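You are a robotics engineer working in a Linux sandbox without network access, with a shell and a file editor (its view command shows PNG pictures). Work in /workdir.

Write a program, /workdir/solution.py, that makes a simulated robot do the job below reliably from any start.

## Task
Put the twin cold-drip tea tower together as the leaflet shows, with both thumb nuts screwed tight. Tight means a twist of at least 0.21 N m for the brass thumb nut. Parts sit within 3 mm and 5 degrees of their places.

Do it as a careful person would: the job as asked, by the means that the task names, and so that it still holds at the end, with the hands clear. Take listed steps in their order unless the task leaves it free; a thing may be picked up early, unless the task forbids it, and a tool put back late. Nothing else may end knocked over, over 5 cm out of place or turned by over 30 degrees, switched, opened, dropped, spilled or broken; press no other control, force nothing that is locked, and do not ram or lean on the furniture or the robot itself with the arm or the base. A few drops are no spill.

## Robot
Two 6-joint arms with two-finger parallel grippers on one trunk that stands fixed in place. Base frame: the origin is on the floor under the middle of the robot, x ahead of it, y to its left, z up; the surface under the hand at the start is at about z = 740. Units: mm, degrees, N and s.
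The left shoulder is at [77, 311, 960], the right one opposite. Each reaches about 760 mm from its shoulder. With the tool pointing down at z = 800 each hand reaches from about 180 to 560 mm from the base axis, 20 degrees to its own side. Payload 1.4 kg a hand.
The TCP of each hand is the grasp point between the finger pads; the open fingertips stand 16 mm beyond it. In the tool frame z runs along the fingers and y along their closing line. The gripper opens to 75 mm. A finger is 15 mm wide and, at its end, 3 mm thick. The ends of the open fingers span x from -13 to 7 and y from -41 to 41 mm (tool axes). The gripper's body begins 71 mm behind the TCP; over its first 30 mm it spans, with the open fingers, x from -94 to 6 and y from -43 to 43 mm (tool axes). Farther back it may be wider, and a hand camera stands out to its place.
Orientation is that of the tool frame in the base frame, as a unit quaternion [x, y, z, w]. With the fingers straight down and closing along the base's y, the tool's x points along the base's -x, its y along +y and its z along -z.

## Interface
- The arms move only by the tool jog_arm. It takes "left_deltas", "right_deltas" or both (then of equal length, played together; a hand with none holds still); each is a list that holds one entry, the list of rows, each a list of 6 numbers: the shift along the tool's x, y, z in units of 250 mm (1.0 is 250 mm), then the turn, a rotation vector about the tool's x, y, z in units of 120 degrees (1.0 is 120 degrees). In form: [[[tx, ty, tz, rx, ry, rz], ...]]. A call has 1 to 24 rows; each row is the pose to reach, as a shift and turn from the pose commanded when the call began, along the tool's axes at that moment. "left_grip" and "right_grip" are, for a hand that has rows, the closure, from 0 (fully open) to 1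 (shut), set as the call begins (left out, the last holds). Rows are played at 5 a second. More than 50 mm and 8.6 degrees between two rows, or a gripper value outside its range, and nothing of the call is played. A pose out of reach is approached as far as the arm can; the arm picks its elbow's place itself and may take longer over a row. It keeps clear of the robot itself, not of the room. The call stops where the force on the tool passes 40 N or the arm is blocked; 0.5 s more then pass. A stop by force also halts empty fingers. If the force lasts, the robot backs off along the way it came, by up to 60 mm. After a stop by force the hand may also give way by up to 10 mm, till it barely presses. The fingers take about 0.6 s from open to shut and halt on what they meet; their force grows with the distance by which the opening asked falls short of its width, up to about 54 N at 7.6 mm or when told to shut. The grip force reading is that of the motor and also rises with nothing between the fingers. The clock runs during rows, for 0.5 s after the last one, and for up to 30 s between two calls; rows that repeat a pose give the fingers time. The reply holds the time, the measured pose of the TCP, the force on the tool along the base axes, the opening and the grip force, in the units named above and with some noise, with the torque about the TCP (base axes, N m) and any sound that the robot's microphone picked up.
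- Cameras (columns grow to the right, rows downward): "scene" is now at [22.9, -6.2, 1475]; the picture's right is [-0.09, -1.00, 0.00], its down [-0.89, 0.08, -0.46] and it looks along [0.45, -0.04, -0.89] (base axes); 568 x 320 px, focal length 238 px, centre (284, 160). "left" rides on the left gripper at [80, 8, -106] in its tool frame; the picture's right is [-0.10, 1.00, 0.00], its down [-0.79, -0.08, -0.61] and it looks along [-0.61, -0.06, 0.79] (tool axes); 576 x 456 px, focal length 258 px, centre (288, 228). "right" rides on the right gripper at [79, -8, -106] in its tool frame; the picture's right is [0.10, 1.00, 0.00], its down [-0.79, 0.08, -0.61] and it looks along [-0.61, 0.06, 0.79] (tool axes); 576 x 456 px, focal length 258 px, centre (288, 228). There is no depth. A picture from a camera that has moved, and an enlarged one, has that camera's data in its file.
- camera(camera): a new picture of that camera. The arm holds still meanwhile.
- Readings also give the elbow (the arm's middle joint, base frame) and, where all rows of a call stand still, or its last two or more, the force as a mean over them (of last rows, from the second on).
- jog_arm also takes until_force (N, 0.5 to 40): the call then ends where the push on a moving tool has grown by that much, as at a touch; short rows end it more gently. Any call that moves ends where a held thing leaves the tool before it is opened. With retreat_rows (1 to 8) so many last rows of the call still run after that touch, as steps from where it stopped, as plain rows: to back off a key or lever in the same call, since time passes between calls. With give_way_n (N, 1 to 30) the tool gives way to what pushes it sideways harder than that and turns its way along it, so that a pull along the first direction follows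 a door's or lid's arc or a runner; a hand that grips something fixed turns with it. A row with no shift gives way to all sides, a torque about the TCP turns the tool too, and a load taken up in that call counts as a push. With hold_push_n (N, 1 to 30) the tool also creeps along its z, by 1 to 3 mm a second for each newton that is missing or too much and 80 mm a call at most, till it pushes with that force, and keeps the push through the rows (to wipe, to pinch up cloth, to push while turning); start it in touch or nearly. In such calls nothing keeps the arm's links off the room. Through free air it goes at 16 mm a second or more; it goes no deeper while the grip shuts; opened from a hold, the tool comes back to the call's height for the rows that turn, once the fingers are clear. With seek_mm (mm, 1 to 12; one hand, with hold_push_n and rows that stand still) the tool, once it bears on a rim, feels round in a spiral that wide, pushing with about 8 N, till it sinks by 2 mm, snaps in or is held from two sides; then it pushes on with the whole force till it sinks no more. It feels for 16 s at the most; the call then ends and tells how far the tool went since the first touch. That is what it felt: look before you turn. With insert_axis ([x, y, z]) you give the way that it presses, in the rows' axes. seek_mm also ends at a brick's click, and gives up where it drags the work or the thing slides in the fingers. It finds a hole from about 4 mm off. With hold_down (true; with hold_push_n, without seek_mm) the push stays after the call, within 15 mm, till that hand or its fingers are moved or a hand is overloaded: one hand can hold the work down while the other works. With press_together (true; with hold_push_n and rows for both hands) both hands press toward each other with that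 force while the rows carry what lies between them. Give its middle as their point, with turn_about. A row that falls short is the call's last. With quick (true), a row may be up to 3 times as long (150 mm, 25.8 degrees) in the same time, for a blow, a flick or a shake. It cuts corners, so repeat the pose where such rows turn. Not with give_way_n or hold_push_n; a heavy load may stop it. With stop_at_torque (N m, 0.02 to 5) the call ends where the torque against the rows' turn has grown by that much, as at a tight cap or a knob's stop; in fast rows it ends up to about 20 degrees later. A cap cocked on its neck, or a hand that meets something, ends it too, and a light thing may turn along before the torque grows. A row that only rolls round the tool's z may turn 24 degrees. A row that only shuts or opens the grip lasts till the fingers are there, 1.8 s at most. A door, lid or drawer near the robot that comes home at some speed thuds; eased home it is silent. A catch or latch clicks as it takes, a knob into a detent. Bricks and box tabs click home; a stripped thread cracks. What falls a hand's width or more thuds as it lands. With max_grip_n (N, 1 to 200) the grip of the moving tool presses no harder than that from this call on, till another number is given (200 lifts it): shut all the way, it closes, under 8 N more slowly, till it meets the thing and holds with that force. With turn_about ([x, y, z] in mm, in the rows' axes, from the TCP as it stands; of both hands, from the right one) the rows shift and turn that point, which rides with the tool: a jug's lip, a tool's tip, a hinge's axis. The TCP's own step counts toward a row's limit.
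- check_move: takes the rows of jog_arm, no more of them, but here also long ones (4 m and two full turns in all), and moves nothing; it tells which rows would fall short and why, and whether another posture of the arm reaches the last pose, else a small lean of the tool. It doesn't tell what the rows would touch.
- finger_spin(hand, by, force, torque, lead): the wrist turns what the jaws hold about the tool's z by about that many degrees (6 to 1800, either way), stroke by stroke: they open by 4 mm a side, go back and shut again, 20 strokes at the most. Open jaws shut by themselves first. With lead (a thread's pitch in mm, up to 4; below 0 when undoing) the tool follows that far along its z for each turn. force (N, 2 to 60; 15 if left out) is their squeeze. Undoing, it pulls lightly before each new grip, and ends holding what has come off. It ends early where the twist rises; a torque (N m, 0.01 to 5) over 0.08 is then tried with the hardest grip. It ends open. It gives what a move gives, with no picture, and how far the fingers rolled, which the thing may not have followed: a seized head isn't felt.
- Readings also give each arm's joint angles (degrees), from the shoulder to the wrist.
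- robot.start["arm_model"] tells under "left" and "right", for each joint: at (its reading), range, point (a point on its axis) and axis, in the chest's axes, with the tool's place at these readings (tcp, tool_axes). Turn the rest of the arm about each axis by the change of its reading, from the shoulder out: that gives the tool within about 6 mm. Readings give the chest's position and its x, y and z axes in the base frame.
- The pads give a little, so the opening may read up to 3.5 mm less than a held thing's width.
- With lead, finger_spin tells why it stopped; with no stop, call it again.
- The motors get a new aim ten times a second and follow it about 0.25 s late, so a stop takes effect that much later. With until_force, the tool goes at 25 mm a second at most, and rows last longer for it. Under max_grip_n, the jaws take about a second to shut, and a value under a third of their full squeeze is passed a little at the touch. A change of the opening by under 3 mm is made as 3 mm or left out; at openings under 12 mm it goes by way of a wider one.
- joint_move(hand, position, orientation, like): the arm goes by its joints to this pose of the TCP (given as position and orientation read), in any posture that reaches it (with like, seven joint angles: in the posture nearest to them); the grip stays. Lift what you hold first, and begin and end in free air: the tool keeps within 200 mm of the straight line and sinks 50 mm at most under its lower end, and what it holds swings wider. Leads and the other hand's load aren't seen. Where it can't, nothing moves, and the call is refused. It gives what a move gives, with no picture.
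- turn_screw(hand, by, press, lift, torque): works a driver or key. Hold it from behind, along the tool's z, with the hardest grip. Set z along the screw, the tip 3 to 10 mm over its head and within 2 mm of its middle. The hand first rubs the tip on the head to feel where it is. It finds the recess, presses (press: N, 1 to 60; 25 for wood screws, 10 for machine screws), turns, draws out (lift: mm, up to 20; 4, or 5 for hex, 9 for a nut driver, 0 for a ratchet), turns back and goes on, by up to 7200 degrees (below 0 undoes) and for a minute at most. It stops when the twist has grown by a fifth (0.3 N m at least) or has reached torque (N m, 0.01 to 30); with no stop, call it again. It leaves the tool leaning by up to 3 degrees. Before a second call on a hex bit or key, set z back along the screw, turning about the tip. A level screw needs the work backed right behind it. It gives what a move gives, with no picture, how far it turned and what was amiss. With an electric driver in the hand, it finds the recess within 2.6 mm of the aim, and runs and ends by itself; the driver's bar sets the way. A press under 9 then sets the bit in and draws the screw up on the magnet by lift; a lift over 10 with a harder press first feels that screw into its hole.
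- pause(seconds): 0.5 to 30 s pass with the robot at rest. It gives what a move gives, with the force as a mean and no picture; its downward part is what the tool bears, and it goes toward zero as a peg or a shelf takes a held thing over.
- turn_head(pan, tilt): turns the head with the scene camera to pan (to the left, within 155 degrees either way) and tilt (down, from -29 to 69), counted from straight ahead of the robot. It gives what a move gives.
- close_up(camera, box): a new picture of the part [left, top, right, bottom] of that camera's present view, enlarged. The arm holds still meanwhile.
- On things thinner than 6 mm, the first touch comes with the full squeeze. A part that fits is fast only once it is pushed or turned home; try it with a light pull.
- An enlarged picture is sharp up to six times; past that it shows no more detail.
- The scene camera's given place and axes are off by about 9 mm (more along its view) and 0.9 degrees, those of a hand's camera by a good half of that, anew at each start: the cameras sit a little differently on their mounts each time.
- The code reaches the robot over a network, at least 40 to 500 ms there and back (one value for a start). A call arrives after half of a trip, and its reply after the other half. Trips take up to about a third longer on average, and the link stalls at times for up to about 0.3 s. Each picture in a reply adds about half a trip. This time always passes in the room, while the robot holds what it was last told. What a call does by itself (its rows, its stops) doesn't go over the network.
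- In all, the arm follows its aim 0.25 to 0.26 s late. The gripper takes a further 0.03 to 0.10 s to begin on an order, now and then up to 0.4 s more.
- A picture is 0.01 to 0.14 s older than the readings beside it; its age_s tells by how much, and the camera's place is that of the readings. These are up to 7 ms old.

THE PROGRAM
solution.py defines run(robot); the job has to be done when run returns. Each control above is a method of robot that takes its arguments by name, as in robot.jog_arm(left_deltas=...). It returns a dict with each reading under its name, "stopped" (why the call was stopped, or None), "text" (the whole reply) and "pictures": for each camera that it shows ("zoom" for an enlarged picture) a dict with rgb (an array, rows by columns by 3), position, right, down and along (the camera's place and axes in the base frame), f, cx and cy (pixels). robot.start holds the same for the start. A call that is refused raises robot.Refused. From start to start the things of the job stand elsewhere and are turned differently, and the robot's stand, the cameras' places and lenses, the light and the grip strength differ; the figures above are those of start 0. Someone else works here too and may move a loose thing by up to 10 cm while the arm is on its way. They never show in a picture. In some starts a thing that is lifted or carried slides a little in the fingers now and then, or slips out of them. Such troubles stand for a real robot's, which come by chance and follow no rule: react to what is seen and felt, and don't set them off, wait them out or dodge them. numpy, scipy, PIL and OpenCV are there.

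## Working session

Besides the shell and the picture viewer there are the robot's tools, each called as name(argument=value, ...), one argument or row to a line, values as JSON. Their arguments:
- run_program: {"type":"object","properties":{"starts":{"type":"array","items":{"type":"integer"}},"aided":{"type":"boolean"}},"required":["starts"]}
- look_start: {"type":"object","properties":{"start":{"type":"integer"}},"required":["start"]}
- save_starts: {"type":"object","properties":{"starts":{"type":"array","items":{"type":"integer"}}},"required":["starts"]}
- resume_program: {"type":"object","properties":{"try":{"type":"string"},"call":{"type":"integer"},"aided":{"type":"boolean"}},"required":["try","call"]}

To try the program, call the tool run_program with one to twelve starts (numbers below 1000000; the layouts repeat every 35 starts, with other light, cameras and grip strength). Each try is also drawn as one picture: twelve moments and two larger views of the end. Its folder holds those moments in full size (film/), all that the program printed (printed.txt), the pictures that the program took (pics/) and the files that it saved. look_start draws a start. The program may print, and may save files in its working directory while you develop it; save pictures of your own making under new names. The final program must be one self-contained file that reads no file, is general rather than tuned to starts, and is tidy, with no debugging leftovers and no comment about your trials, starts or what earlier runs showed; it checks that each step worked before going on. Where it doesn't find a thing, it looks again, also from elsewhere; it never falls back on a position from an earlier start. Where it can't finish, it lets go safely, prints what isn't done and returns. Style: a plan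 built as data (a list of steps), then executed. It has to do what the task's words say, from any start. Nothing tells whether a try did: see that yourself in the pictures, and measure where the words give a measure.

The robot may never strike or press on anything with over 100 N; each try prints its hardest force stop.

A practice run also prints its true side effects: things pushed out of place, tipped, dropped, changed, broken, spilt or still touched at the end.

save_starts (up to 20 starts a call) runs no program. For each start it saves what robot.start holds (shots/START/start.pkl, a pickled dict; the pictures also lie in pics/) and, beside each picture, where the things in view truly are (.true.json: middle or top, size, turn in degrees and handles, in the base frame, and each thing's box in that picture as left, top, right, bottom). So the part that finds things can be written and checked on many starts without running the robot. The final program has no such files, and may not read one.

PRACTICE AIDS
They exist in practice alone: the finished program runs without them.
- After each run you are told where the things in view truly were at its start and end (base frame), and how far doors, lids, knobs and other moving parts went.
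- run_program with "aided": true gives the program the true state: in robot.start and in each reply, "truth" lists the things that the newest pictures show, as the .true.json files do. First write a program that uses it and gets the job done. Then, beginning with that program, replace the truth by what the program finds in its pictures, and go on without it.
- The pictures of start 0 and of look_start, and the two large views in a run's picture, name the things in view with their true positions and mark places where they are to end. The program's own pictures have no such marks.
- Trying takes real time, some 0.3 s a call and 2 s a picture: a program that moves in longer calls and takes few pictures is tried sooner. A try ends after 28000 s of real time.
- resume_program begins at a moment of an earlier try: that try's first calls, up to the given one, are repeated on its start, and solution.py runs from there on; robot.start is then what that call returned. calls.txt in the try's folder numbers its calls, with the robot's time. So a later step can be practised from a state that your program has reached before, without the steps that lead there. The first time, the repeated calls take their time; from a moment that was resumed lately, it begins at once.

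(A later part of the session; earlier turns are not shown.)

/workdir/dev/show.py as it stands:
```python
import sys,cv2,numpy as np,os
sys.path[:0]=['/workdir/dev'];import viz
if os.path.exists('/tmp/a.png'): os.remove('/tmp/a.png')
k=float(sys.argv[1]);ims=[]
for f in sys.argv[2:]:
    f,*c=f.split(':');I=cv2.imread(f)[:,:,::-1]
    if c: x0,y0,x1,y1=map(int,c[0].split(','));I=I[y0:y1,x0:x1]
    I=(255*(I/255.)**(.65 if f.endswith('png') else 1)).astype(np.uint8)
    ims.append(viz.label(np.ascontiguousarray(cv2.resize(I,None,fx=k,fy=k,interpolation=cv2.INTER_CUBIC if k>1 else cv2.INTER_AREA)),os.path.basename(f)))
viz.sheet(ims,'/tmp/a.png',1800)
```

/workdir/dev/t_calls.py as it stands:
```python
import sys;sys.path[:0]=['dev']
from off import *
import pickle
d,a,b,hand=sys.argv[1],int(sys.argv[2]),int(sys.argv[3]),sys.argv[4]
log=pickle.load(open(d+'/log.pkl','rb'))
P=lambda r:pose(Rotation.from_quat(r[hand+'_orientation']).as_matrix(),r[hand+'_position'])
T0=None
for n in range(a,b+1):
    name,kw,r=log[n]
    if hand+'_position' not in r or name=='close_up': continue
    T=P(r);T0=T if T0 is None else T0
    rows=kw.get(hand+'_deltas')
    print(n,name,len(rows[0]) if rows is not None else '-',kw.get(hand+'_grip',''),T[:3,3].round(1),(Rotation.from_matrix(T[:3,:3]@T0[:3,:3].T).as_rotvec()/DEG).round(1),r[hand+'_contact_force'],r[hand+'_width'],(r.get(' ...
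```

```bash
cd /workdir && cat src/50_rig.py
```

```text
# ---------------------------------------------------------------------------- hands and cameras

FULL_WIDTH, EMPTY = 75.0, 5.0
PARKED = np.array([-100, -10, 105, 80, 90, 0]) * DEG
ROW_SHIFT, ROW_TURN = 44.0, 7.8 * DEG
LAG = np.array([0.2, 0.3, 0.4, 0.45, 0.15, 0.25]) * DEG
MOST_BIAS = np.array([0.9, 1.3, 1.3, 3, 2, 3]) * DEG


class Trouble(Exception):
    """Something did not work as meant."""


class Blocked(Trouble):
    """A move was stopped."""


def camera_pose(picture):
    u, _, v = np.linalg.svd(np.transpose([picture["right"], picture["down"], picture["along"]]))
    return pose(u @ v, picture["position"])


class Hand(Linkage):
    """One arm: what its motors read, what they were last told, and what it holds."""

    def __init__(self, name, start):
        super().__init__(1 if name == "left" else -1)
        self.name, self.q, self.aim, self.drift = name, None, None, 0
        self.held, self.grip, self.origin = None, None, None
        self.note(start)
        self.aim, self.bias, self.in_step = self.q, np.zeros(6), False
        self.lens, self.eye_error = start["pictures"][name], np.eye(4)
        self.mount = inverse(self.forward(self.q)) @ camera_pose(self.lens)
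        self.body, self.fingers = hand_shape(self.side), [finger_shape(side) for side in SIDES]
        self.finger_skins = [finger.skin(8) for finger in self.fingers]
        self.skins = [(link, shape.skin(32), 14) for link, shape in LINK_SHAPES.items()] + [(6, self.body.skin(15), 4)]

    def note(self, reply):
        T = pose(Rotation.from_quat(reply[self.name + "_orientation"]).as_matrix(), reply[self.name + "_position"])
        q = self.backward(T)
        if np.isnan(q).any():
            q = np.delete(reply[self.name + "_joint angles"], 2) * DEG
        if self.q is not None and abs(q[0] - self.q[0]) > 0.06 * DEG:
            self.drift = np.sign(self.aim[0] - q[0])
        self.q, self.width = q, reply[self.name + "_width"]

    def tool(self):
        return self.true_frames(self.q, self.drift)[6]

    def wanted(self):
        """The pose that the arm was last meant to take; its aim lies beyond that by the bias."""
        return self.true_frames(self.aim - self.bias)[6]

    def efforts(self, way):
        """How many rows' worth each step between the postures is."""
        poses = self.forward(way)
        steps = inverse(poses[:-1]) @ poses[1:]
        return np.max([np.linalg.norm(steps[:, :3, 3], axis=1) / ROW_SHIFT, Rotation.from_matrix(steps[:, :3, :3]).magnitude() / ROW_TURN,
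                       np.abs(np.diff(way, axis=0)).max(1) / (12 * DEG)], 0)

    def eye(self):
        return self.tool() @ self.mount @ self.eye_error

    def parts(self):
        frames = self.true_frames(self.q, self.drift)
        return ([Thing(shape, frames[link]) for link, shape in LINK_SHAPES.items()] + [Thing(self.body, frames[6])]
                + [Thing(finger, frames[6] @ shift(0, side * self.width / 2, 0)) for side, finger in zip(SIDES, self.fingers)])

    def load(self):
        return apply(self.grip, self.held.shape.skin(12)) if self.held else None

    def points(self, q, width, load=None):
        """Points on the arm's surface at each posture, and the extra room that each is to be given."""
        frames = self.true_frames(q).astype(np.float32)
        skins = self.skins + [(6, skin + (0, side * width / 2, 0), 0) for side, skin in zip(SIDES, self.finger_skins)]
        if load is not None:
            skins = skins + [(6, load, 0)]
        points = np.concatenate([apply(frames[:, link], skin).astype(np.float32) for link, skin, _ in skins], 1)
        return points, np.concatenate([np.full(len(skin), room, np.float32) for _, skin, room in skins])


def clearance(points, extra, things, enough, floor=-np.inf):
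    """For each set of points, its least distance from the things and the floor, up to what is enough."""
    gaps = np.minimum(points[..., 2] - floor - extra, enough)
    flat, flat_gaps, flat_extra = points.reshape(-1, 3), gaps.reshape(-1), np.tile(extra, len(points))
    x, y, z = np.ascontiguousarray(flat.T)
    for thing in things:
        corners = thing.corners()
        low, high = corners.min(0) - enough - 14, corners.max(0) + enough + 14
        near = np.flatnonzero((z < high[2]) & (y > low[1]) & (y < high[1]) & (x > low[0]) & (x < high[0]))
        if len(near):
            planes, local = thing.planes().astype(np.float32), flat[near].T
            depth = np.min([(solid[:, :3] @ local + solid[:, 3:]).max(0) for solid in planes], 0)
            flat_gaps[near] = np.minimum(flat_gaps[near], depth - flat_extra[near])
    return gaps.min(1)


class Rig:
    """The robot's controls, in calibrated terms, and the things known to be around it."""

    def __init__(self, robot):
        self.robot, self.things, self.fences, self.base, self.map = robot, [], [], None, None
        self.lost, self.refuted, self.leads, self.caddy_load = set(), [], [], []
        self.random, self.variety = np.random.default_rng(0), 0.0
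        self.hands = [Hand(name, robot.start) for name in ("left", "right")]
        self.head_lens, self.head_error, self.head_swing = robot.start["pictures"]["scene"], np.eye(4), np.zeros(6)

    def call(self, control, **arguments):
        try:
            reply = getattr(self.robot, control)(**arguments)
        except self.robot.Refused as refusal:
            raise Trouble(f"{control} was refused: {refusal}") from None
        if "left_position" in reply:
            for hand in self.hands:
                hand.note(reply)
                if hand.held:
                    hand.held.T = hand.tool() @ hand.grip
        return reply

    def play(self, hand, postures, opening=None, **options):
        """Plays one row for each posture. The opening, in mm, is set as the first row begins."""
        if np.isnan(postures).any():
            raise Trouble(f"a move is out of the {hand.name} arm's reach")
        if not hand.in_step and np.any(postures != hand.aim):
            self.catch_up(hand)
        way = np.vstack([hand.aim, postures])
        postures = np.vstack([np.linspace(a, b, int(0.93 * effort) + 2)[1:] for a, b, effort in zip(way, way[1:], hand.efforts(way))])
        for first in range(0, len(postures), 24):
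            part = np.array(postures[first:first + 24])
            steps = inverse(hand.forward(hand.aim)) @ hand.forward(part)
            rows = np.c_[steps[:, :3, 3] / 250, Rotation.from_matrix(steps[:, :3, :3]).as_rotvec() / (120 * DEG)]
            if opening is not None:
                options[hand.name + "_grip"] = float(np.clip(1 - opening / FULL_WIDTH, 0, 1))
            before, hand.aim = hand.aim, part[-1]
            try:
                reply = self.call("jog_arm", **{hand.name + "_deltas": [rows.tolist()]}, **options)
            except Trouble:
                hand.aim = before
                raise
            if reply["stopped"] or "out of reach" in reply["text"] or np.abs(hand.aim - hand.q).max() > 12 * DEG:
                hand.aim, hand.in_step = hand.q, False
                raise Blocked(reply["stopped"] or f"the {hand.name} arm fell short")
            if hand.held and hand.width < EMPTY:
                raise Trouble(f"the {hand.held.kind} has slipped out of the fingers")
        return reply

    def catch_up(self, hand):
        """Makes the arm's present pose its aim, which is unknown at the start and after a stop. If refused, it is tried again later."""
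        T = hand.forward(hand.q)
        hand.aim, hand.bias = hand.q, np.zeros(6)
        with contextlib.suppress(Trouble):
            self.call("joint_move", hand=hand.name, position=T[:3, 3].tolist(),
                      orientation=Rotation.from_matrix(T[:3, :3]).as_quat().tolist(), like=np.insert(hand.q / DEG, 2, 0).tolist())
            hand.in_step = True

    def rows_along(self, hand, way):
        """Postures for rows that follow a dense way and ease off at both of its ends."""
        effort = np.r_[0, np.cumsum(hand.efforts(way) + 1e-9)]
        count = int(effort[-1]) + 3
        speeds = np.minimum(1, 0.35 * np.minimum(np.arange(count) + 1, count - np.arange(count)))
        marks = np.cumsum(speeds) / speeds.sum() * effort[-1]
        return np.transpose([np.interp(marks, effort, angles) for angles in way.T])

    def swing(self, hand, corners, opening=None):
        """Moves through the postures, straight in joint angles."""
        corners = [hand.aim] + list(corners)
        legs = [self.rows_along(hand, np.linspace(a, b, 30)) for a, b in zip(corners, corners[1:])]
        return self.play(hand, np.vstack(legs), opening)

    def other(self, hand):
        return self.hands[hand is self.hands[0]]

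    def holder(self, thing):
        return next((hand for hand in self.hands if hand.held is thing), None)

    def tower(self):
        return [thing for thing in self.things if thing.seat is not None]

    def loose(self):
        return [thing for thing in self.things if thing.seat is None]

    def obstacles(self, hand):
        return [thing for thing in self.things if thing is not hand.held] + self.fences + self.other(hand).parts()

    def room(self, hand, q, width, obstacles, load=None, enough=30):
        """Clearance at each posture; far below zero beyond the joints' range. Gaps to the arm's own body count double."""
        gaps, good = np.full(len(q), -99.0), np.flatnonzero(leeway(q) > 0)
        upper_arm, wrist = Thing(LINK_SHAPES[1], np.eye(4)), len(hand.skins[0][1]) + len(hand.skins[1][1])
        for first in range(0, len(good), 200):
            chunk = good[first:first + 200]
            points, extra = hand.points(q[chunk], width, load)
            from_shoulder = apply(inverse(hand.true_frames(q[chunk])[:, 1]).astype(np.float32), points[:, wrist:])
            gaps[chunk] = np.min([clearance(points, extra, obstacles, enough, TABLE),
                                  2 * clearance(points[:, wrist:], extra[wrist:] + 2, [DECK, TRUNK], enough / 2),
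                                  2 * clearance(from_shoulder, extra[wrist:], [upper_arm], enough / 2)], 0)
        return gaps

    def route(self, hand, goal, width, margin=30):
        """Postures that lead to the goal with room to spare; near a tight end less room will do."""
        obstacles, load = self.obstacles(hand), hand.load()
        ends = np.clip([hand.aim, goal], LIMITS[0] + 1e-3, LIMITS[1] - 1e-3)
        end_rooms, end_places = self.room(hand, ends, width, obstacles, load, margin), hand.forward(ends)[:, :3, 3]

        def free(a, b):
            way = np.linspace(a, b, int(np.abs(b - a).max() / (2 * DEG)) + 3)
            away = np.linalg.norm(hand.forward(way)[:, None, :3, 3] - end_places, axis=2)
            needed = np.minimum((end_rooms - 2 + 0.25 * np.maximum(away - 20, 0)).min(1), margin - 1)
            return all((self.room(hand, way[k::4], width, obstacles, load, margin) >= needed[k::4]).all() for k in (2, 0, 1, 3))

        if free(*ends):
            return [goal]
        tools = hand.true_frames(ends)[:, 6]
        offsets = [[0, 0, up] - back * T[:3, 2] for T in tools for up in (0, 50, 110, 180, 260) for back in (0, 50, 110)]
        vias = np.vstack([hand.angles_for(moved(np.repeat(tools, 15, 0), offsets)),
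                          ends.mean(0) + self.random.normal(size=(150, 6)) * (np.abs(ends[1] - ends[0]) / 2 + 25 * DEG), [PARKED]])
        nodes = np.vstack([ends, vias[self.room(hand, vias, width, obstacles, load, margin) >= min(margin - 1, end_rooms.min())]])
        lengths = np.abs((nodes[:, None] - nodes) * (1.3, 1.3, 1, 0.8, 0.7, 0.6)).max(2) + 0.25
        lengths[0, 1] = lengths[1, 0] = np.inf
        proven = set()
        for _ in range(250):
            before = dijkstra(lengths, indices=1, return_predecessors=True)[1]
            if before[0] < 0:
                break
            chain = [0]
            while chain[-1] != 1:
                chain.append(before[chain[-1]])
            for a, b in zip(chain, chain[1:]):
                if (a, b) not in proven and not free(nodes[a], nodes[b]):
                    lengths[a, b] = lengths[b, a] = np.inf
                    break
                proven.add((a, b))
            else:
                return list(nodes[chain[1:-1]]) + [goal]
        if margin > 12:
            return self.route(hand, goal, width, margin / 2)
        raise Trouble(f"no free way for the {hand.name} arm")

    def travel(self, hand, goal, opening=None, margin=30):
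        if np.abs(goal - hand.aim).max() > 0.1 * DEG or opening is not None:
            self.swing(hand, self.route(hand, goal, max(hand.width, opening or 0), margin), opening)
            hand.bias = np.zeros(6)

    def glide(self, hand, T, pace=10, **options):
        """Moves the tool straight to a pose by about the pace, in mm, for each row."""
        start = hand.wanted()
        twist = twist_of(inverse(start) @ T)
        count = int(max(np.linalg.norm(twist[:3]) / pace, np.linalg.norm(twist[3:]) / (0.3 * pace * DEG))) + 1
        way = hand.angles_for(np.array([blend(start, T, share) for share in np.r_[1:count + 1, count] / count]))
        if leeway(way).min() < -1:
            raise Trouble(f"a straight move is out of the {hand.name} arm's reach")
        return self.play(hand, way + hand.bias, **options)

    def settle(self, hand, T, back, tolerance, points=((0, 0, 0),), tries=6):
        """Comes up to a pose from behind, again and again, till friction lets the tool's points stop close enough."""
        goal = hand.angles_for(T)
        away = np.clip(7 * (hand.angles_for(moved(T, 2 * back)) - goal), -5 * DEG, 5 * DEG)
        flips = np.where(np.abs(away) < 0.8 * DEG, list(itertools.product((1, -1), repeat=6)), 1)
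        aways = flips * np.sign(away) * np.maximum(np.abs(away), 1.2 * DEG)
        away = aways[self.room(hand, goal + aways, hand.width, self.obstacles(hand), hand.load(), 5).argmax()]
        NOTE("   flipped", bool((away != aways[0]).any()))
        if not hand.bias.any():
            hand.bias = -LAG * np.sign(away)
        for attempt in range(tries):
            self.play(hand, goal + hand.bias + np.outer([0.7, 1, 1, 0.75, 0.5, 0.3, 0.13, 0, 0], away))
            misses = apply(hand.tool(), points) - apply(T, points)
            miss = np.linalg.norm(misses - 0.7 * np.outer(misses @ back, back), axis=1).max()
            if miss < tolerance * (1 + 0.15 * attempt):
                break
            hand.bias = np.clip(hand.bias + (0.55 if attempt else 0.8) * np.clip(goal - hand.q, -DEG, DEG), -MOST_BIAS, MOST_BIAS)
            if attempt and misses.mean(0) @ back > 6:
                raise Blocked(f"something is in the {hand.name} hand's way")

    def set_opening(self, hand, opening, **options):
        self.play(hand, hand.aim[None], opening, **options)

    def turn_head(self, pan, tilt):
        self.call("turn_head", pan=pan, tilt=tilt)
        self.head_lens = self.call("camera", camera="scene")["pictures"]["scene"]

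    def eye(self, hand):
        """Pose of a hand's camera, or of the head's for no hand."""
        return hand.eye() if hand else camera_pose(self.head_lens) @ self.head_error

    def pixels(self, hand, points):
        lens, local = hand.lens if hand else self.head_lens, apply(inverse(self.eye(hand)), points)
        return local[:, :2] / np.maximum(local[:, 2:], 1) * lens["f"] + (lens["cx"], lens["cy"])

    def snap(self, hand, box):
        return self.call("close_up", camera=hand.name if hand else "scene", box=[int(v) for v in box])["pictures"]["zoom"]

    def look(self, hand, points=None, border=8):
        """A view from a hand's camera or the head's, enlarged so that the points fill it."""
        size = np.array((hand.lens if hand else self.head_lens)["rgb"].shape[1::-1])
        pixels = np.array([(0, 0), size]) if points is None else np.clip(self.pixels(hand, points), 0, size)
        span = size * np.clip(((np.ptp(pixels, axis=0) + 2 * border) / size).max(), 1 / 6, 1)
        low = np.clip((pixels.min(0) + pixels.max(0) - span) / 2, 0, size - span)
        picture = self.snap(hand, np.r_[low, low + span].round())
        return self.view(hand, picture["rgb"], picture["f"], (picture["cx"], picture["cy"]), camera_pose(picture))

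    def view(self, hand, rgb, f, centre, given, turn=np.eye(4)):
        parts = [DECK] + [part for h in self.hands for part in h.parts()]
        blockers = grown(planes_of(parts), 2 if hand else 4) @ self.eye(hand) @ turn
        view = View(rgb, f, centre, blockers[blockers[..., 3].max(1) > 0])
        view.hand, view.given, view.turn, view.stances = hand, given, turn, {h: (tuple(h.q), h.drift) for h in self.hands}
        return view


class Fit(Adjustment):
    """An adjustment whose cameras ride on the robot. Reaches tell for some things by how many mm they may be off."""

    def __init__(self, rig, reaches=(), calibrated=True):
        super().__init__()
        self.rig, self.reaches, self.jitter = rig, {rig.base: 0.25, **dict(reaches)}, (0.12 if calibrated else 0.06) * DEG
        self.tools, self.cameras, self.arms, self.anchors = {}, {}, {}, {}
        self.head = self.node(np.eye(4), np.c_[spread(0.6, 0.05), rig.head_swing] if calibrated else spread((7, 7, 11), 0.8))
        for hand in rig.hands:
            root = self.node(hand.trunk @ hand.links[0], spread(0.3, 0.02) if calibrated else spread((12, 4, 4), (0.3, 0.7, 0)))
            eye = self.node(hand.eye_error, spread(0.35, 0.05) if calibrated else spread(2.8, 0.45))
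            joints = np.full(6, 0.04) if calibrated else np.array([1.0, 0.4, 0.8, 2.8, 1.5, 1.9])
            self.arms[hand] = root, eye, self.unknowns(6), self.unknowns(6), joints * DEG, FLEX * (0 if calibrated else 0.3)

    def tool(self, hand, view):
        key = hand, view.stances[hand]
        if key not in self.tools:
            root, _, offsets, flexes, offset_sigmas, flex_sigmas = self.arms[hand]
            q, noise = np.array(key[1][0]), self.unknowns(6)
            node, torques = Node(root, inverse(hand.links[0])), hand.weight_torques(q)
            for j, step in enumerate(hand.steps(hand.true_angles(q, key[1][1]))):
                basis = np.outer(np.eye(6)[3 + AXES[j]] * hand.signs[j], [offset_sigmas[j], flex_sigmas[j] * torques[j], self.jitter])
                node = Node(node, step, np.array([offsets[j], flexes[j], noise[j]]), basis)
            self.tools[key] = Node(node, FLANGE)
        return self.tools[key]

    def camera(self, view):
        if view not in self.cameras:
            if view.hand:
                mount = Node(self.tool(view.hand, view), inverse(view.hand.forward(np.array(view.stances[view.hand][0]))) @ view.given)
                node = under(mount, self.arms[view.hand][1])
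            else:
                node = Node(None, view.given @ self.rig.head_error, self.head.columns, self.head.basis)
            self.cameras[view] = Node(node, view.turn)
        return self.cameras[view]

    def anchor(self, thing):
        """The node of a thing, with the freedom that its situation leaves it. A held thing's is in the tool frame."""
        if thing not in self.anchors:
            reach, holder, parent, T = self.reaches.get(thing, 2.0), self.rig.holder(thing), None, thing.T
            about = pose(spin(2, heading(T))[:3, :3], thing.centre())
            if holder:
                about, T, doubts = np.eye(4), holder.grip, spread((reach, 0.7, reach), (0.25 * reach, 1.2 * reach, 0.25 * reach))
            elif thing is self.rig.base:
                doubts = spread((reach, reach, 0), (0, 0, reach / 3))
            elif thing.seat is not None:
                parent, T = self.anchor(self.rig.base), inverse(self.rig.base.T) @ T
                about, doubts = T, spread(reach / 3, reach / (10 if thing.kind == "shelf" else 3))
                if thing.kind == "nut":
                    doubts = spread((0.2, 0.2, reach / 2), 0)
            elif thing.kind == "shelf":
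                doubts = spread((reach, reach, min(reach, 5)), (min(reach, 5), min(reach / 2, 3), reach / 2))
            elif thing.kind in BULKY:
                doubts = spread((reach, reach, 0), (0, 0, reach / 2))
            elif standing(T) and (T[2, 3] < TABLE + 14 or thing.kind == "nut"):
                doubts = spread((reach, reach, min(reach, 3) if thing.kind in ("tank", "chamber") else 0.5), (0.7, 0.7, 0))
            else:
                doubts = spread((reach, reach, min(reach, 2.5)), 1.5 * reach)
            self.anchors[thing] = Node(self.node(about, doubts, parent), inverse(about) @ T)
        return self.anchors[thing]

    def place(self, thing, view):
        holder = self.rig.holder(thing)
        return under(self.tool(holder, view), self.anchor(thing)) if holder else self.anchor(thing)

    def spot(self, view, thing, **options):
        others = planes_of(t for t in self.rig.things if t is not thing)
        return self.see(view, self.camera(view), self.place(thing, view), thing.shape, others, **options)

    def spot_tower(self, view, without=(), **options):
        """Fits all that is built so far as one shape."""
        shape, built = Shape(), [thing for thing in self.rig.tower() if thing not in without]
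        for thing in built:
            shape.join(thing.shape, inverse(self.rig.base.T) @ thing.T)
        others = planes_of(t for t in self.rig.things if t not in built)
        return self.see(view, self.camera(view), self.anchor(self.rig.base), shape, others, slack=0.25, **options)

    def commit(self):
        """Makes the estimate what is known of the things."""
        if self.rig.base in self.anchors:
            change = self.pose(self.anchors[self.rig.base]) @ inverse(self.rig.base.T)
            for thing in self.rig.tower():
                thing.T = change @ thing.T
        for thing, node in self.anchors.items():
            holder, thing.T = self.rig.holder(thing), self.pose(node)
            if holder:
                holder.grip, thing.T = thing.T, holder.tool() @ thing.T

    def trim_head(self):
        """Takes over what the estimate tells of the head's swing about the base, and leaves that much less doubt of it."""
        rig, k = self.rig, self.head.columns[-1]
        rig.head_error = rig.head_error @ nudge(rig.head_swing * self.x[k])
        rig.head_swing = rig.head_swing * max(self.covariance()[k, k] ** 0.25, 0.06 * DEG / np.linalg.norm(rig.head_swing[3:]))

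    def adopt(self):
        """Makes the estimate the robot's calibration."""
        self.rig.head_error = self.rig.head_error @ self.pose(self.head)
        for hand, (root, eye, offsets, flexes, offset_sigmas, flex_sigmas) in self.arms.items():
            hand.trunk, hand.eye_error = self.pose(root) @ inverse(hand.links[0]), self.pose(eye)
            hand.offsets, hand.flex = hand.offsets + offset_sigmas * self.x[offsets], hand.flex + flex_sigmas * self.x[flexes]
```

```bash
cd /workdir && cat src/40_arm.py src/90_plan.py; sed -n 318,328p runs/037_start291/calls.txt | cut -c1-300; python3 dev/t_calls.py runs/037_start291 319 328 left
```

```text
# ---------------------------------------------------------------------------- the arms

LIMITS = np.array([[-148, -88, 24, -88, 6, -118], [173, 118, 175, 88, 174, 118]]) * DEG
AXES = (2, 1, 1, 1, 2, 0)
STRAIGHT = np.array([0, 0, 90, 0, 90, 0]) * DEG
FLANGE = shift(166.3, 0, -44) @ spin(1, 90 * DEG)
MASSES = np.array([0, 1.47, 0.98, 0.47, 0.4, 0.7])
MASS_CENTRES = np.array([(0, 0, 0), (0, 0, 132), (122, 0, 54), (55, 0, 0), (35, 0, 0), (80, 0, 0)])
FLEX = np.array([0, 0.04, 0.08, 0.2, 0.5, 0]) * DEG
SLOP = np.array([0, 0.05, 0, 0.08, 0.05, 0]) * DEG
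STIFFNESS = np.array([80, 80, 80, 10, 10, 10.0])
PLAY = np.array([0.115, 0, 0, 0, 0, 0]) * DEG


class Linkage:
    """Kinematics of one arm as its motors count, and the calibrated way from there to the true pose."""

    def __init__(self, side):
        self.links = pose(at=[(60, 300 * side, 960), (20, 0, 0), (0, 0, 264), (245, 0, 60), (74, 0, 0), (0, 0, 0)])
        self.side, self.signs = side, np.array([-side, 1, 1, 1, side, -side])
        self.trunk, self.offsets, self.flex = np.eye(4), np.zeros(6), FLEX.copy()

    def steps(self, q):
        angles = (q - STRAIGHT) * self.signs
        return [self.links[j] @ spin(AXES[j], angles[..., j]) for j in range(6)]

    def frames(self, q):
        """Poses of the six links and the tool."""
        return np.stack(list(itertools.accumulate(self.steps(q) + [FLANGE], np.matmul)), -3)

    def forward(self, q):
        return self.frames(q)[..., 6, :, :]

    def backward(self, T):
        """Joint angles for tool poses; not a number where a pose is out of reach."""
        wrist = (T @ inverse(FLANGE))
        x, y, z = np.moveaxis(wrist[..., :3, 3] - self.links[0, :3, 3], -1, 0)
        azimuth = np.arctan2(y, x)
        M = spin(2, -azimuth) @ wrist
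        pitch = np.arctan2(-M[..., 2, 0], M[..., 0, 0])
        yaw, roll = np.arcsin(np.clip(M[..., 1, 0], -1, 1)), np.arctan2(-M[..., 1, 2], M[..., 1, 1])
        out, up = np.hypot(x, y) - 20 - 74 * np.cos(pitch), z + 74 * np.sin(pitch)
        upper, fore, span = 264, np.hypot(245, 60), np.hypot(out, up)
        with np.errstate(invalid="ignore", divide="ignore"):
            shoulder = np.arctan2(out, up) - np.arccos((upper ** 2 + span ** 2 - fore ** 2) / (2 * upper * span))
            elbow = np.pi + np.arctan2(60, 245) - np.arccos((upper ** 2 + fore ** 2 - span ** 2) / (2 * upper * fore))
        return np.stack([-self.side * azimuth, shoulder, elbow, pitch - shoulder - elbow + np.pi / 2,
                         np.pi / 2 + self.side * yaw, -self.side * roll], -1)

    def weight_torques(self, q):
        frames = self.frames(q)[..., :6, :3, :]
        centres = (frames @ np.c_[MASS_CENTRES, np.ones(6)][..., None])[..., 0]
        beyond = np.triu(np.ones((6, 6))) * MASSES
        levers = beyond @ centres - beyond.sum(1)[:, None] * frames[..., 3]
        axes = (frames[..., :3] @ np.eye(3)[list(AXES)][..., None])[..., 0] * self.signs[:, None]
        return (axes * np.cross(levers, -9.81e-3 * UP)).sum(-1)

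    def strain(self, q, force, moment=(0, 0, 0)):
        """How far the joints have to be aimed beyond their angles for the tool to exert a force and a moment (N m)."""
        frames = self.frames(q)
        axes = (frames[..., :6, :3, :3] @ np.eye(3)[list(AXES)][..., None])[..., 0] * self.signs[:, None]
        levers = (frames[..., 6:, :3, 3] - frames[..., :6, :3, 3]) / 1000
        return (axes * (np.cross(levers, force) + moment)).sum(-1) / STIFFNESS

    def true_angles(self, q, drift=0):
        torques = self.weight_torques(q)
        return q + self.offsets + self.flex * torques + SLOP * np.tanh(torques / 0.05) - PLAY * drift

    def true_frames(self, q, drift=0):
        return self.trunk @ self.frames(self.true_angles(q, drift))

    def angles_for(self, T):
        """The motor angles that bring the tool truly to these poses."""
        wanted = self.backward(inverse(self.trunk) @ T)
        return 2 * wanted - self.offsets - self.true_angles(wanted - self.offsets)


def leeway(q):
    """Degrees to the nearest joint limit; less where the wrist comes close to the shoulder's upright axis."""
    upper, fore, last = np.moveaxis(np.cumsum(q[..., 1:4], -1), -1, 0)
    out = 20 + 264 * np.sin(upper) + 245 * np.sin(fore) - 60 * np.cos(fore) + 74 * np.sin(last)
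    return np.nan_to_num(np.minimum(np.minimum(q - LIMITS[0], LIMITS[1] - q).min(-1) / DEG, (out - 70) / 3), nan=-99)


def spare_reach(q):
    """How many mm farther the arm could stretch."""
    bends = np.array([0 * q[..., 2] + LIMITS[0, 2], q[..., 2]]) - np.arctan2(60, 245)
    return np.nan_to_num(np.subtract(*516 * np.cos(bends / 2)), nan=-99)


def finger_shape(side):
    """A finger in the tool frame with the gripper shut. Sections are (z, least x, most x, thickness)."""
    sections = [(16, -9, 6, 3), (-10, -24, 5, 7), (-36, -53, 5, 16), (-54, -94, 5, 25), (-68, -94, 5, 25)]
    shape = Shape()
    for pair in zip(sections, sections[1:]):
        shape.hull(np.array([(x, side * y, z) for z, x0, x1, thick in pair for x in (x0, x1) for y in (0, thick)], float))
    return shape


def hand_shape(side):
    """The gripper's body and motor, the camera's stalk and the camera."""
    shape = Shape().box((-94, 6), (-43, 43), (-90, -68)).box((-92, -16), (-29, 29), (-165, -90))
    shape.box((-16, 72), (-12, 12), (-130, -118))
    return shape.hull(np.array([(x, side * y, z) for x, z in ((80, -104), (99, -124), (84, -138), (64, -118)) for y in (-12, 22)], float))


LINK_SHAPES = {
    1: Shape().box((-40, 40), (-45, 45), (-30, 300)),
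    2: Shape().box((-35, 270), (-42, 42), (20, 98)),
    3: Shape().box((-30, 105), (-35, 35), (-35, 75)),
    4: Shape().box((-35, 40), (-32, 32), (-32, 32)),
}
DECK = Thing(Shape().box((-200, 166), (-402, 402), (850, 892)), np.eye(4))
TRUNK = Thing(Shape().box((-200, 161), (-434, 434), (788, 892)).box((-40, 40), (-40, 40), (890, 1440))
              .box((10, 110), (250, 350), (890, 1000)).box((10, 110), (-350, -250), (890, 1000)), np.eye(4))


# ---------------------------------------------------------------------------- the plan

class Step(NamedTuple):
    action: Callable
    kind: str = "table"
    x: float = 0.0        # where the part sits along the base
    z: float = 0.0        # the height of its lower end over the table when the step is done
    entry: float = 0.0    # the height at which its lower end first meets the tower
    host: str = "base"    # the kind of part that takes it

    def __str__(self):
        return f"{self.action.__name__.replace('_', ' ')}: {self.kind}" + f" at {self.x:.0f} mm along, {self.z:.0f} mm up" * bool(self.z)


def foreseen(rig, step, emptied):
    """A copy of the rig with the tower as it will be at a step. If emptied, the kinds of parts used up by then are gone."""
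    earlier, future = [s for s in PLAN[:PLAN.index(step)] if s.action is fit_part], copy.copy(rig)
    gone = {s.kind for s in earlier if emptied} - {step.kind}
    future.things = [t for t in rig.things if t.kind not in gone] + [Thing(SHAPES[s.kind], place_of(rig, s)) for s in earlier]
    return future


def last_step(kind):
    return next(step for step in PLAN[::-1] if step.action is fit_part and step.kind == kind)


def movable(rig):
    return [thing for thing in rig.loose() if thing.kind in MANNERS and not in_caddy(caddy_of(rig), thing)]


def move_aside(rig, part, keep_clear=()):
    """Moves a part to a place from which it can go to its seat when its turn comes. False if there is none."""
    step = last_step(part.kind)
    goal, crowded = Site(foreseen(rig, step, True), part, place_of(rig, step), rise_of(step), False), foreseen(rig, step, False)
    crowded.things += keep_clear
    site = Site(rig, part, frames_of(part)[0], MANNERS[part.kind].lift)
    options = [option for option in halts(crowded, part, site, goal) if option.ease > 0]
    if options:
        grasp = max(options, key=lambda option: option.merit).grasp
        take(rig, part, grasp)
        lift_off(rig, grasp.hand)
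        put_down(rig, grasp.hand, grasp.target)
    return bool(options)


def bring_forward(rig, _):
    """Moves those parts to handier places that the tower would shut off as it grows."""
    for part in [thing for thing in movable(rig) if np.linalg.norm(thing.centre() - rig.base.centre()) < 320]:
        if Site(foreseen(rig, last_step(part.kind), True), part, frames_of(part)[0], MANNERS[part.kind].lift).scope() < 40:
            move_aside(rig, part)


def make_room(rig, parts, step):
    """Moves a loose part away that keeps the hands from bringing one of the parts to the step's seat. False if none does."""
    ends = np.array([thing.centre() for thing in parts] + [place_of(rig, step)[:3, 3]])
    for blocker in sorted(set(movable(rig)) - set(parts), key=lambda thing: np.linalg.norm(ends - thing.centre(), axis=1).min()):
        cleared = copy.copy(rig)
        cleared.things = [thing for thing in rig.things if thing is not blocker]
        option = plan_transfer(cleared, parts, seat_of(rig, step), rise_of(step))
        if option and option.ease > 0:
            grasp = option.grasp
            NOTE("blocker", blocker.kind, blocker.centre(), option.ease)
            needed = [Thing(SWEEP, T) for T in (grasp.source @ grasp.pick, grasp.target @ grasp.place)]
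            if move_aside(rig, blocker, needed + [Thing(option.part.shape, grasp.target), Thing(blocker.shape, blocker.T)]):
                return True
    return False


def pair(action, kind, x, *rest):
    return [Step(action, kind, side * x, *rest) for side in SIDES]


PLAN = [
    Step(survey),
    Step(bring_forward),
    *pair(fit_part, "spacer", ROD_X, SLAB, ROD_TOP),
    *pair(fit_part, "flask", SEAT_X, 17, SLAB),
    Step(fit_part, "shelf", 0, 122, ROD_TOP),
    *pair(fit_part, "chamber", SEAT_X, 114, 134, "shelf"),
    *pair(fit_part, "filter", SEAT_X, 139, 186, "chamber"),
    *pair(fit_part, "spacer", ROD_X, 134, ROD_TOP),
    Step(fit_part, "shelf", 0, 234, ROD_TOP),
    *pair(fit_part, "nut", ROD_X, 253.5, ROD_TOP),
    *pair(screw_tight, "nut", ROD_X, 246, 246, "shelf"),
    *pair(fit_part, "tank", SEAT_X, 226, 246, "shelf"),
    *pair(fit_part, "lid", SEAT_X, 311, 318, "tank"),
    *pair(fit_part, "needle", SEAT_X, 253, 330, "lid"),
]
ATTEMPTS = 12


def free_hands(rig, step):
    """Leaves what a hand still holds in a safe place."""
    for hand in rig.hands:
        part = hand.held
        if part:
            hand.held = None
            rig.set_opening(hand, 0)
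            if hand.width < EMPTY:
                part.T = moved(part.T, (TABLE + 20 - part.centre()[2]) * UP)
                forget(rig, part)
                continue
            hand.held, hand.bias = part, np.zeros(6)
            if entered(part, seat_of(rig, step), step) or not withdraw(rig, hand, seat_of(rig, step), step):
                let_go(rig, hand)
            else:
                set_aside(rig, hand)


def carry_out(rig, step):
    """Does a step. After a mishap it frees the hands, takes stock and tries again in a somewhat different way."""
    for attempt in range(ATTEMPTS):
        rig.variety = min(1.5 * attempt, 5)
        try:
            if attempt and step.action is not survey:
                free_hands(rig, step)
                take_stock(rig, [(step.kind, place_of(rig, step))] * (step.action is fit_part))
            step.action(rig, step)
            return True
        except Trouble as trouble:
            print(f"{step}: {trouble}")
    return False


def run(robot):
    rig = Rig(robot)
    undone = list(itertools.dropwhile(functools.partial(carry_out, rig), PLAN))
    try:
        if undone:
            free_hands(rig, undone[0])
        for hand in rig.hands:
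            rig.travel(hand, PARKED)
    except Trouble as trouble:
        print(f"The hands could not be cleared: {trouble}")
    print("Not done: " + "; ".join(map(str, undone)) if undone else "The tower is built and both nuts are tight.")
318 675.1 s jog_arm
319 680.9 s jog_arm
320 681.2 s close_up
321 681.6 s close_up
322 683.6 s jog_arm
323 686.2 s jog_arm
324 688.8 s jog_arm
325 690.7 s jog_arm
326 693.3 s jog_arm
327 697.3 s jog_arm
328 697.5 s close_up
319 jog_arm 17 0.0 [477.6 446.3 839.4] [0. 0. 0.] [2.0, 1.1, -2.4] 74.9 
322 jog_arm 4  [476.8 443.6 810. ] [ 0.3 -0.7 -0.4] [-0.3, -0.1, 1.6] 74.9 
323 jog_arm 9  [477.5 443.5 795. ] [ 0.  -0.7 -0.3] [-1.3, -0.5, 1.0] 74.9 
324 jog_arm 9  [476.1 441.5 792.9] [-0.  -0.4 -0.3] [-1.5, -1.6, 0.7] 74.9 
325 jog_arm 6  [474.9 440.9 778. ] [-0.  -0.2 -0.4] [-6.5, -2.7, 18.9] 74.9 
326 jog_arm 9  [477.7 441.8 838.6] [ 0.2 -0.5 -0.7] [-0.1, -0.2, -1.4] 74.9 
327 jog_arm 16  [  26.   496.6 1013.5] [-49.   32.9  76.8] [0.0, 0.7, -1.3] 74.9 
```

```bash
cd /workdir && ls runs/037_start291/ runs/037_start291/v | head -60; ls runs/037_start291/v | grep -E "^0?3[0-3]"; sed -n 1,40p dev/harness.py
```

```text
runs/037_start291/:
calls.txt
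ck_0069.pkl
ck_0088.pkl
ck_0135.pkl
ck_0177.pkl
ck_0207.pkl
ck_0256.pkl
film
film.png
log.pkl
out.txt
pics
printed.txt
solution.py
truth.txt
v

runs/037_start291/v:
0060_calibration.jpg
0060_calibration.pkl
0069_map.jpg
0069_map.pkl
0073_confirm.jpg
0073_confirm.pkl
0095_confirm.jpg
0095_confirm.pkl
0105_sight.jpg
0105_sight.pkl
0113_sight.jpg
0113_sight.pkl
0116_sight.jpg
0116_sight.pkl
0130_sight.jpg
0130_sight.pkl
0135_seated.jpg
0135_seated.pkl
0138_confirm.jpg
0138_confirm.pkl
0148_sight.jpg
0148_sight.pkl
0155_sight.jpg
0155_sight.pkl
0158_sight.jpg
0158_sight.pkl
0172_sight.jpg
0172_sight.pkl
0177_seated.jpg
0177_seated.pkl
0182_confirm.jpg
0182_confirm.pkl
0192_sight.jpg
0192_sight.pkl
0199_sight.jpg
0199_sight.pkl
0202_sight.jpg
0202_sight.pkl
0207_seated.jpg
0207_seated.pkl
0211_confirm.jpg
0301_confirm.jpg
0301_confirm.pkl
0321_confirm.jpg
0321_confirm.pkl
0336_map.jpg
0336_map.pkl
0339_confirm.jpg
0339_confirm.pkl
import pickle,time,os,builtins,sys,traceback,glob,resource
sys.path[:0]=['/workdir/dev','/workdir']
import viz
np.set_printoptions(precision=2,suppress=True,linewidth=200)
_f=open('out.txt','w');T0=time.time();cv2.setNumThreads(1)
def print(*a): builtins.print(*a,file=_f,flush=True)
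class Spy:
    def __init__(s,robot): s.r=robot;s.start=robot.start;s.Refused=robot.Refused;s.log=[('start',{},s.strip(robot.start))];s.n=0;s.t=robot.start.get('t',0);s.seen=[];s.tf=open('truth.txt','w');s.truths(robot.start);s.last=robot.start
    def strip(s,r):
        d=dict(r); d['pictures']={k:{a:b for a,b in v.items() if a!='rgb'} for k,v in r.get('pictures',{}).items()}; return d
    def truths(s,r):
        for t in r.get('truth') or []:
            if not any(o['name']==t['name'] and o['centre']==t['centre'] for o in s.seen[-60:]):
                s.seen.append(t);builtins.print('#%d'%s.n,t['name'],t['centre'],t.get('yaw'),t.get('tilt'),file=s.tf,flush=True)
    def __getattr__(s,name):
        def f(**kw):
            if time.time()-T0>BUDGET: raise RuntimeError('dev budget over')
            s.n+=1;r=getattr(s.r,name)(**kw);s.log.append((name,{k:np.float32(v) if k.endswith('deltas') else v for k,v in kw.items()},s.strip(r)));s.t=r.get('t',s.t);s.truths(r)
            if 'left_moment' in r: s.last=r
            if r.get('stopped'): print('   STOP',s.n,name,r['stopped'])
            extra=r.get('text','');extra=extra[extra.find('head pan'):].split('\n')[1:] if name=='jog_arm' else []
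            if extra: print('   TEXT',s.n,extra)
            return r
        return f
    def save(s): pickle.dump(s.log,open('log.pkl','wb'))
    def stamp(s): return '[#%d t%.0f real%.0f cpu%.0f %dMB]'%(s.n,s.t,time.time()-T0,time.process_time(),resource.getrusage(resource.RUSAGE_SELF).ru_maxrss/1024)
HAND_STATE='q bias aim drift width in_step trunk offsets flex eye_error grip origin'.split()
RIG_STATE='head_lens head_error head_swing lost refuted leads caddy_load'.split()
def checkpoint(rig,tag,**extra):
    spy=rig.robot;idx=lambda t:rig.things.index(t) if t in rig.things else None
    st=dict(start=spy.start,t=spy.t,n=spy.n,base=idx(rig.base),extra=extra,**{k:getattr(rig,k) for k in RIG_STATE},
        things=[{k:v for k,v in t.__dict__.items() if k!='shape'} for t in rig.things],hands=[dict({k:getattr(h,k) for k in HAND_STATE},held=idx(h.held)) for h in rig.hands])
    pickle.dump(st,open('ck_%04d.pkl'%spy.n,'wb'));print('CK',tag,spy.stamp())
def restore(spy,path):
    st=pickle.load(open(path,'rb'));spy.start=st['start'];spy.n=st['n'];rig=Rig(spy)
    for k in RIG_STATE:
        if k in st: setattr(rig,k,st[k])
    maps=sorted(glob.glob(os.path.dirname(path)+'/v/*_map.pkl'));maps=[m for m in maps if int(os.path.basename(m)[:4])<=st['n']]
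    for m in maps[:1]+maps[-1:]:
        d=pickle.load(open(m,'rb'))[0];v=View(np.ascontiguousarray(cv2.imdecode(d['jpg'],1)[:,:,::-1]),d['f'],d['centre']+.5,d['blockers']);v.turn=d['turn'];rig.map=TableMap(rig,v)
```

```bash
cd /workdir && python3 dev/show.py 0.8 runs/037_start291/v/0321_confirm.jpg; grep -n "shelf" runs/037_start291/truth.txt | tail -8; grep -n "CK\|STEP" runs/037_start291/out.txt | tail -5; awk '/^STEP 6/{exit} {print}' runs/037_start291/out.txt | grep -i "found\|thing\|shelf" | head -20
```

```text
136:#307 walnut shelf [333.0, 321.0, 793.0] -94.0 0
139:#308 walnut shelf [599.0, 471.0, 777.0] -165.0 1
140:#311 walnut shelf [598.0, 468.0, 748.0] -166.0 1
141:#312 walnut shelf [599.0, 469.0, 751.0] -166.0 1
142:#313 walnut shelf [599.0, 469.0, 750.0] -166.0 1
143:#314 walnut shelf [601.0, 469.0, 754.0] -165.0 0
145:#315 walnut shelf [602.0, 470.0, 746.0] -165.0 0
147:#316 walnut shelf [601.0, 470.0, 746.0] -165.0 0
143:STEP 4 fit part: flask at -45 mm along, 17 mm up
177:CK done 4 [#207 t451 real576 cpu58 234MB]
178:STEP 5 fit part: flask at 45 mm along, 17 mm up
240:CK done 5 [#256 t542 real713 cpu69 234MB]
241:STEP 6 fit part: shelf at 0 mm along, 122 mm up
  #15 found leaflet [797.57 -55.69 872.5] 0.00 [0.98 1.29 70] 1.93
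  #15 found base [475.6 -30.92 872] 0.00 [0.78 0.58 380] 1.36
  #69 found leaflet [787.46 -36.95 872.5] 0.00 [0.98 0.97 70] 1.93
  #69 found caddy [532.03 268.46 780] 0.00 [0.67 0.97 256] 1.62
  #69 found rack [564.58 -350.5 754] 0.00 [0.73 1.23 144] 1.68
  #69 found shelf [420.46 315.29 755.6] 0.40 [0.94 0.97 168] 1.89
  #69 found shelf [329.71 320.93 756.88] 0.13 [0.86 1.03 176] 1.81
  #69 found tank [612.76 43.56 786.23] 0.41 [0.63 0.93 94] 1.56
  #69 found tank [739.5 -339.88 786.49] 0.52 [0.62 0.93 84] 1.55
  #69 found chamber [448.68 -409.24 775.16] 0.45 [0.77 0.97 74] 1.72
  #69 found chamber [652.35 -495.86 774.75] 0.12 [0.69 0.84 65] 1.52
  #69 found lid [334.59 -469.64 749.47] 0.16 [0.92 1.03 46] 1.87
  #69 found lid [457.25 -568.64 749.48] 0.18 [0.89 0.92 43] 1.80
  #69 found filter [307.42 -233.14 773.29] 0.62 [0.82 0.84 58] 1.66
  #69 found filter [357.42 -370.22 773.29] 0.25 [0.79 0.79 53] 1.59
  #69 found flask [465.21 -302.49 779.55] 0.56 [0.88 0.9 59] 1.78
  #69 found flask [590.87 -147.73 779.53] 0.73 [0.79 0.7 47] 1.48
```

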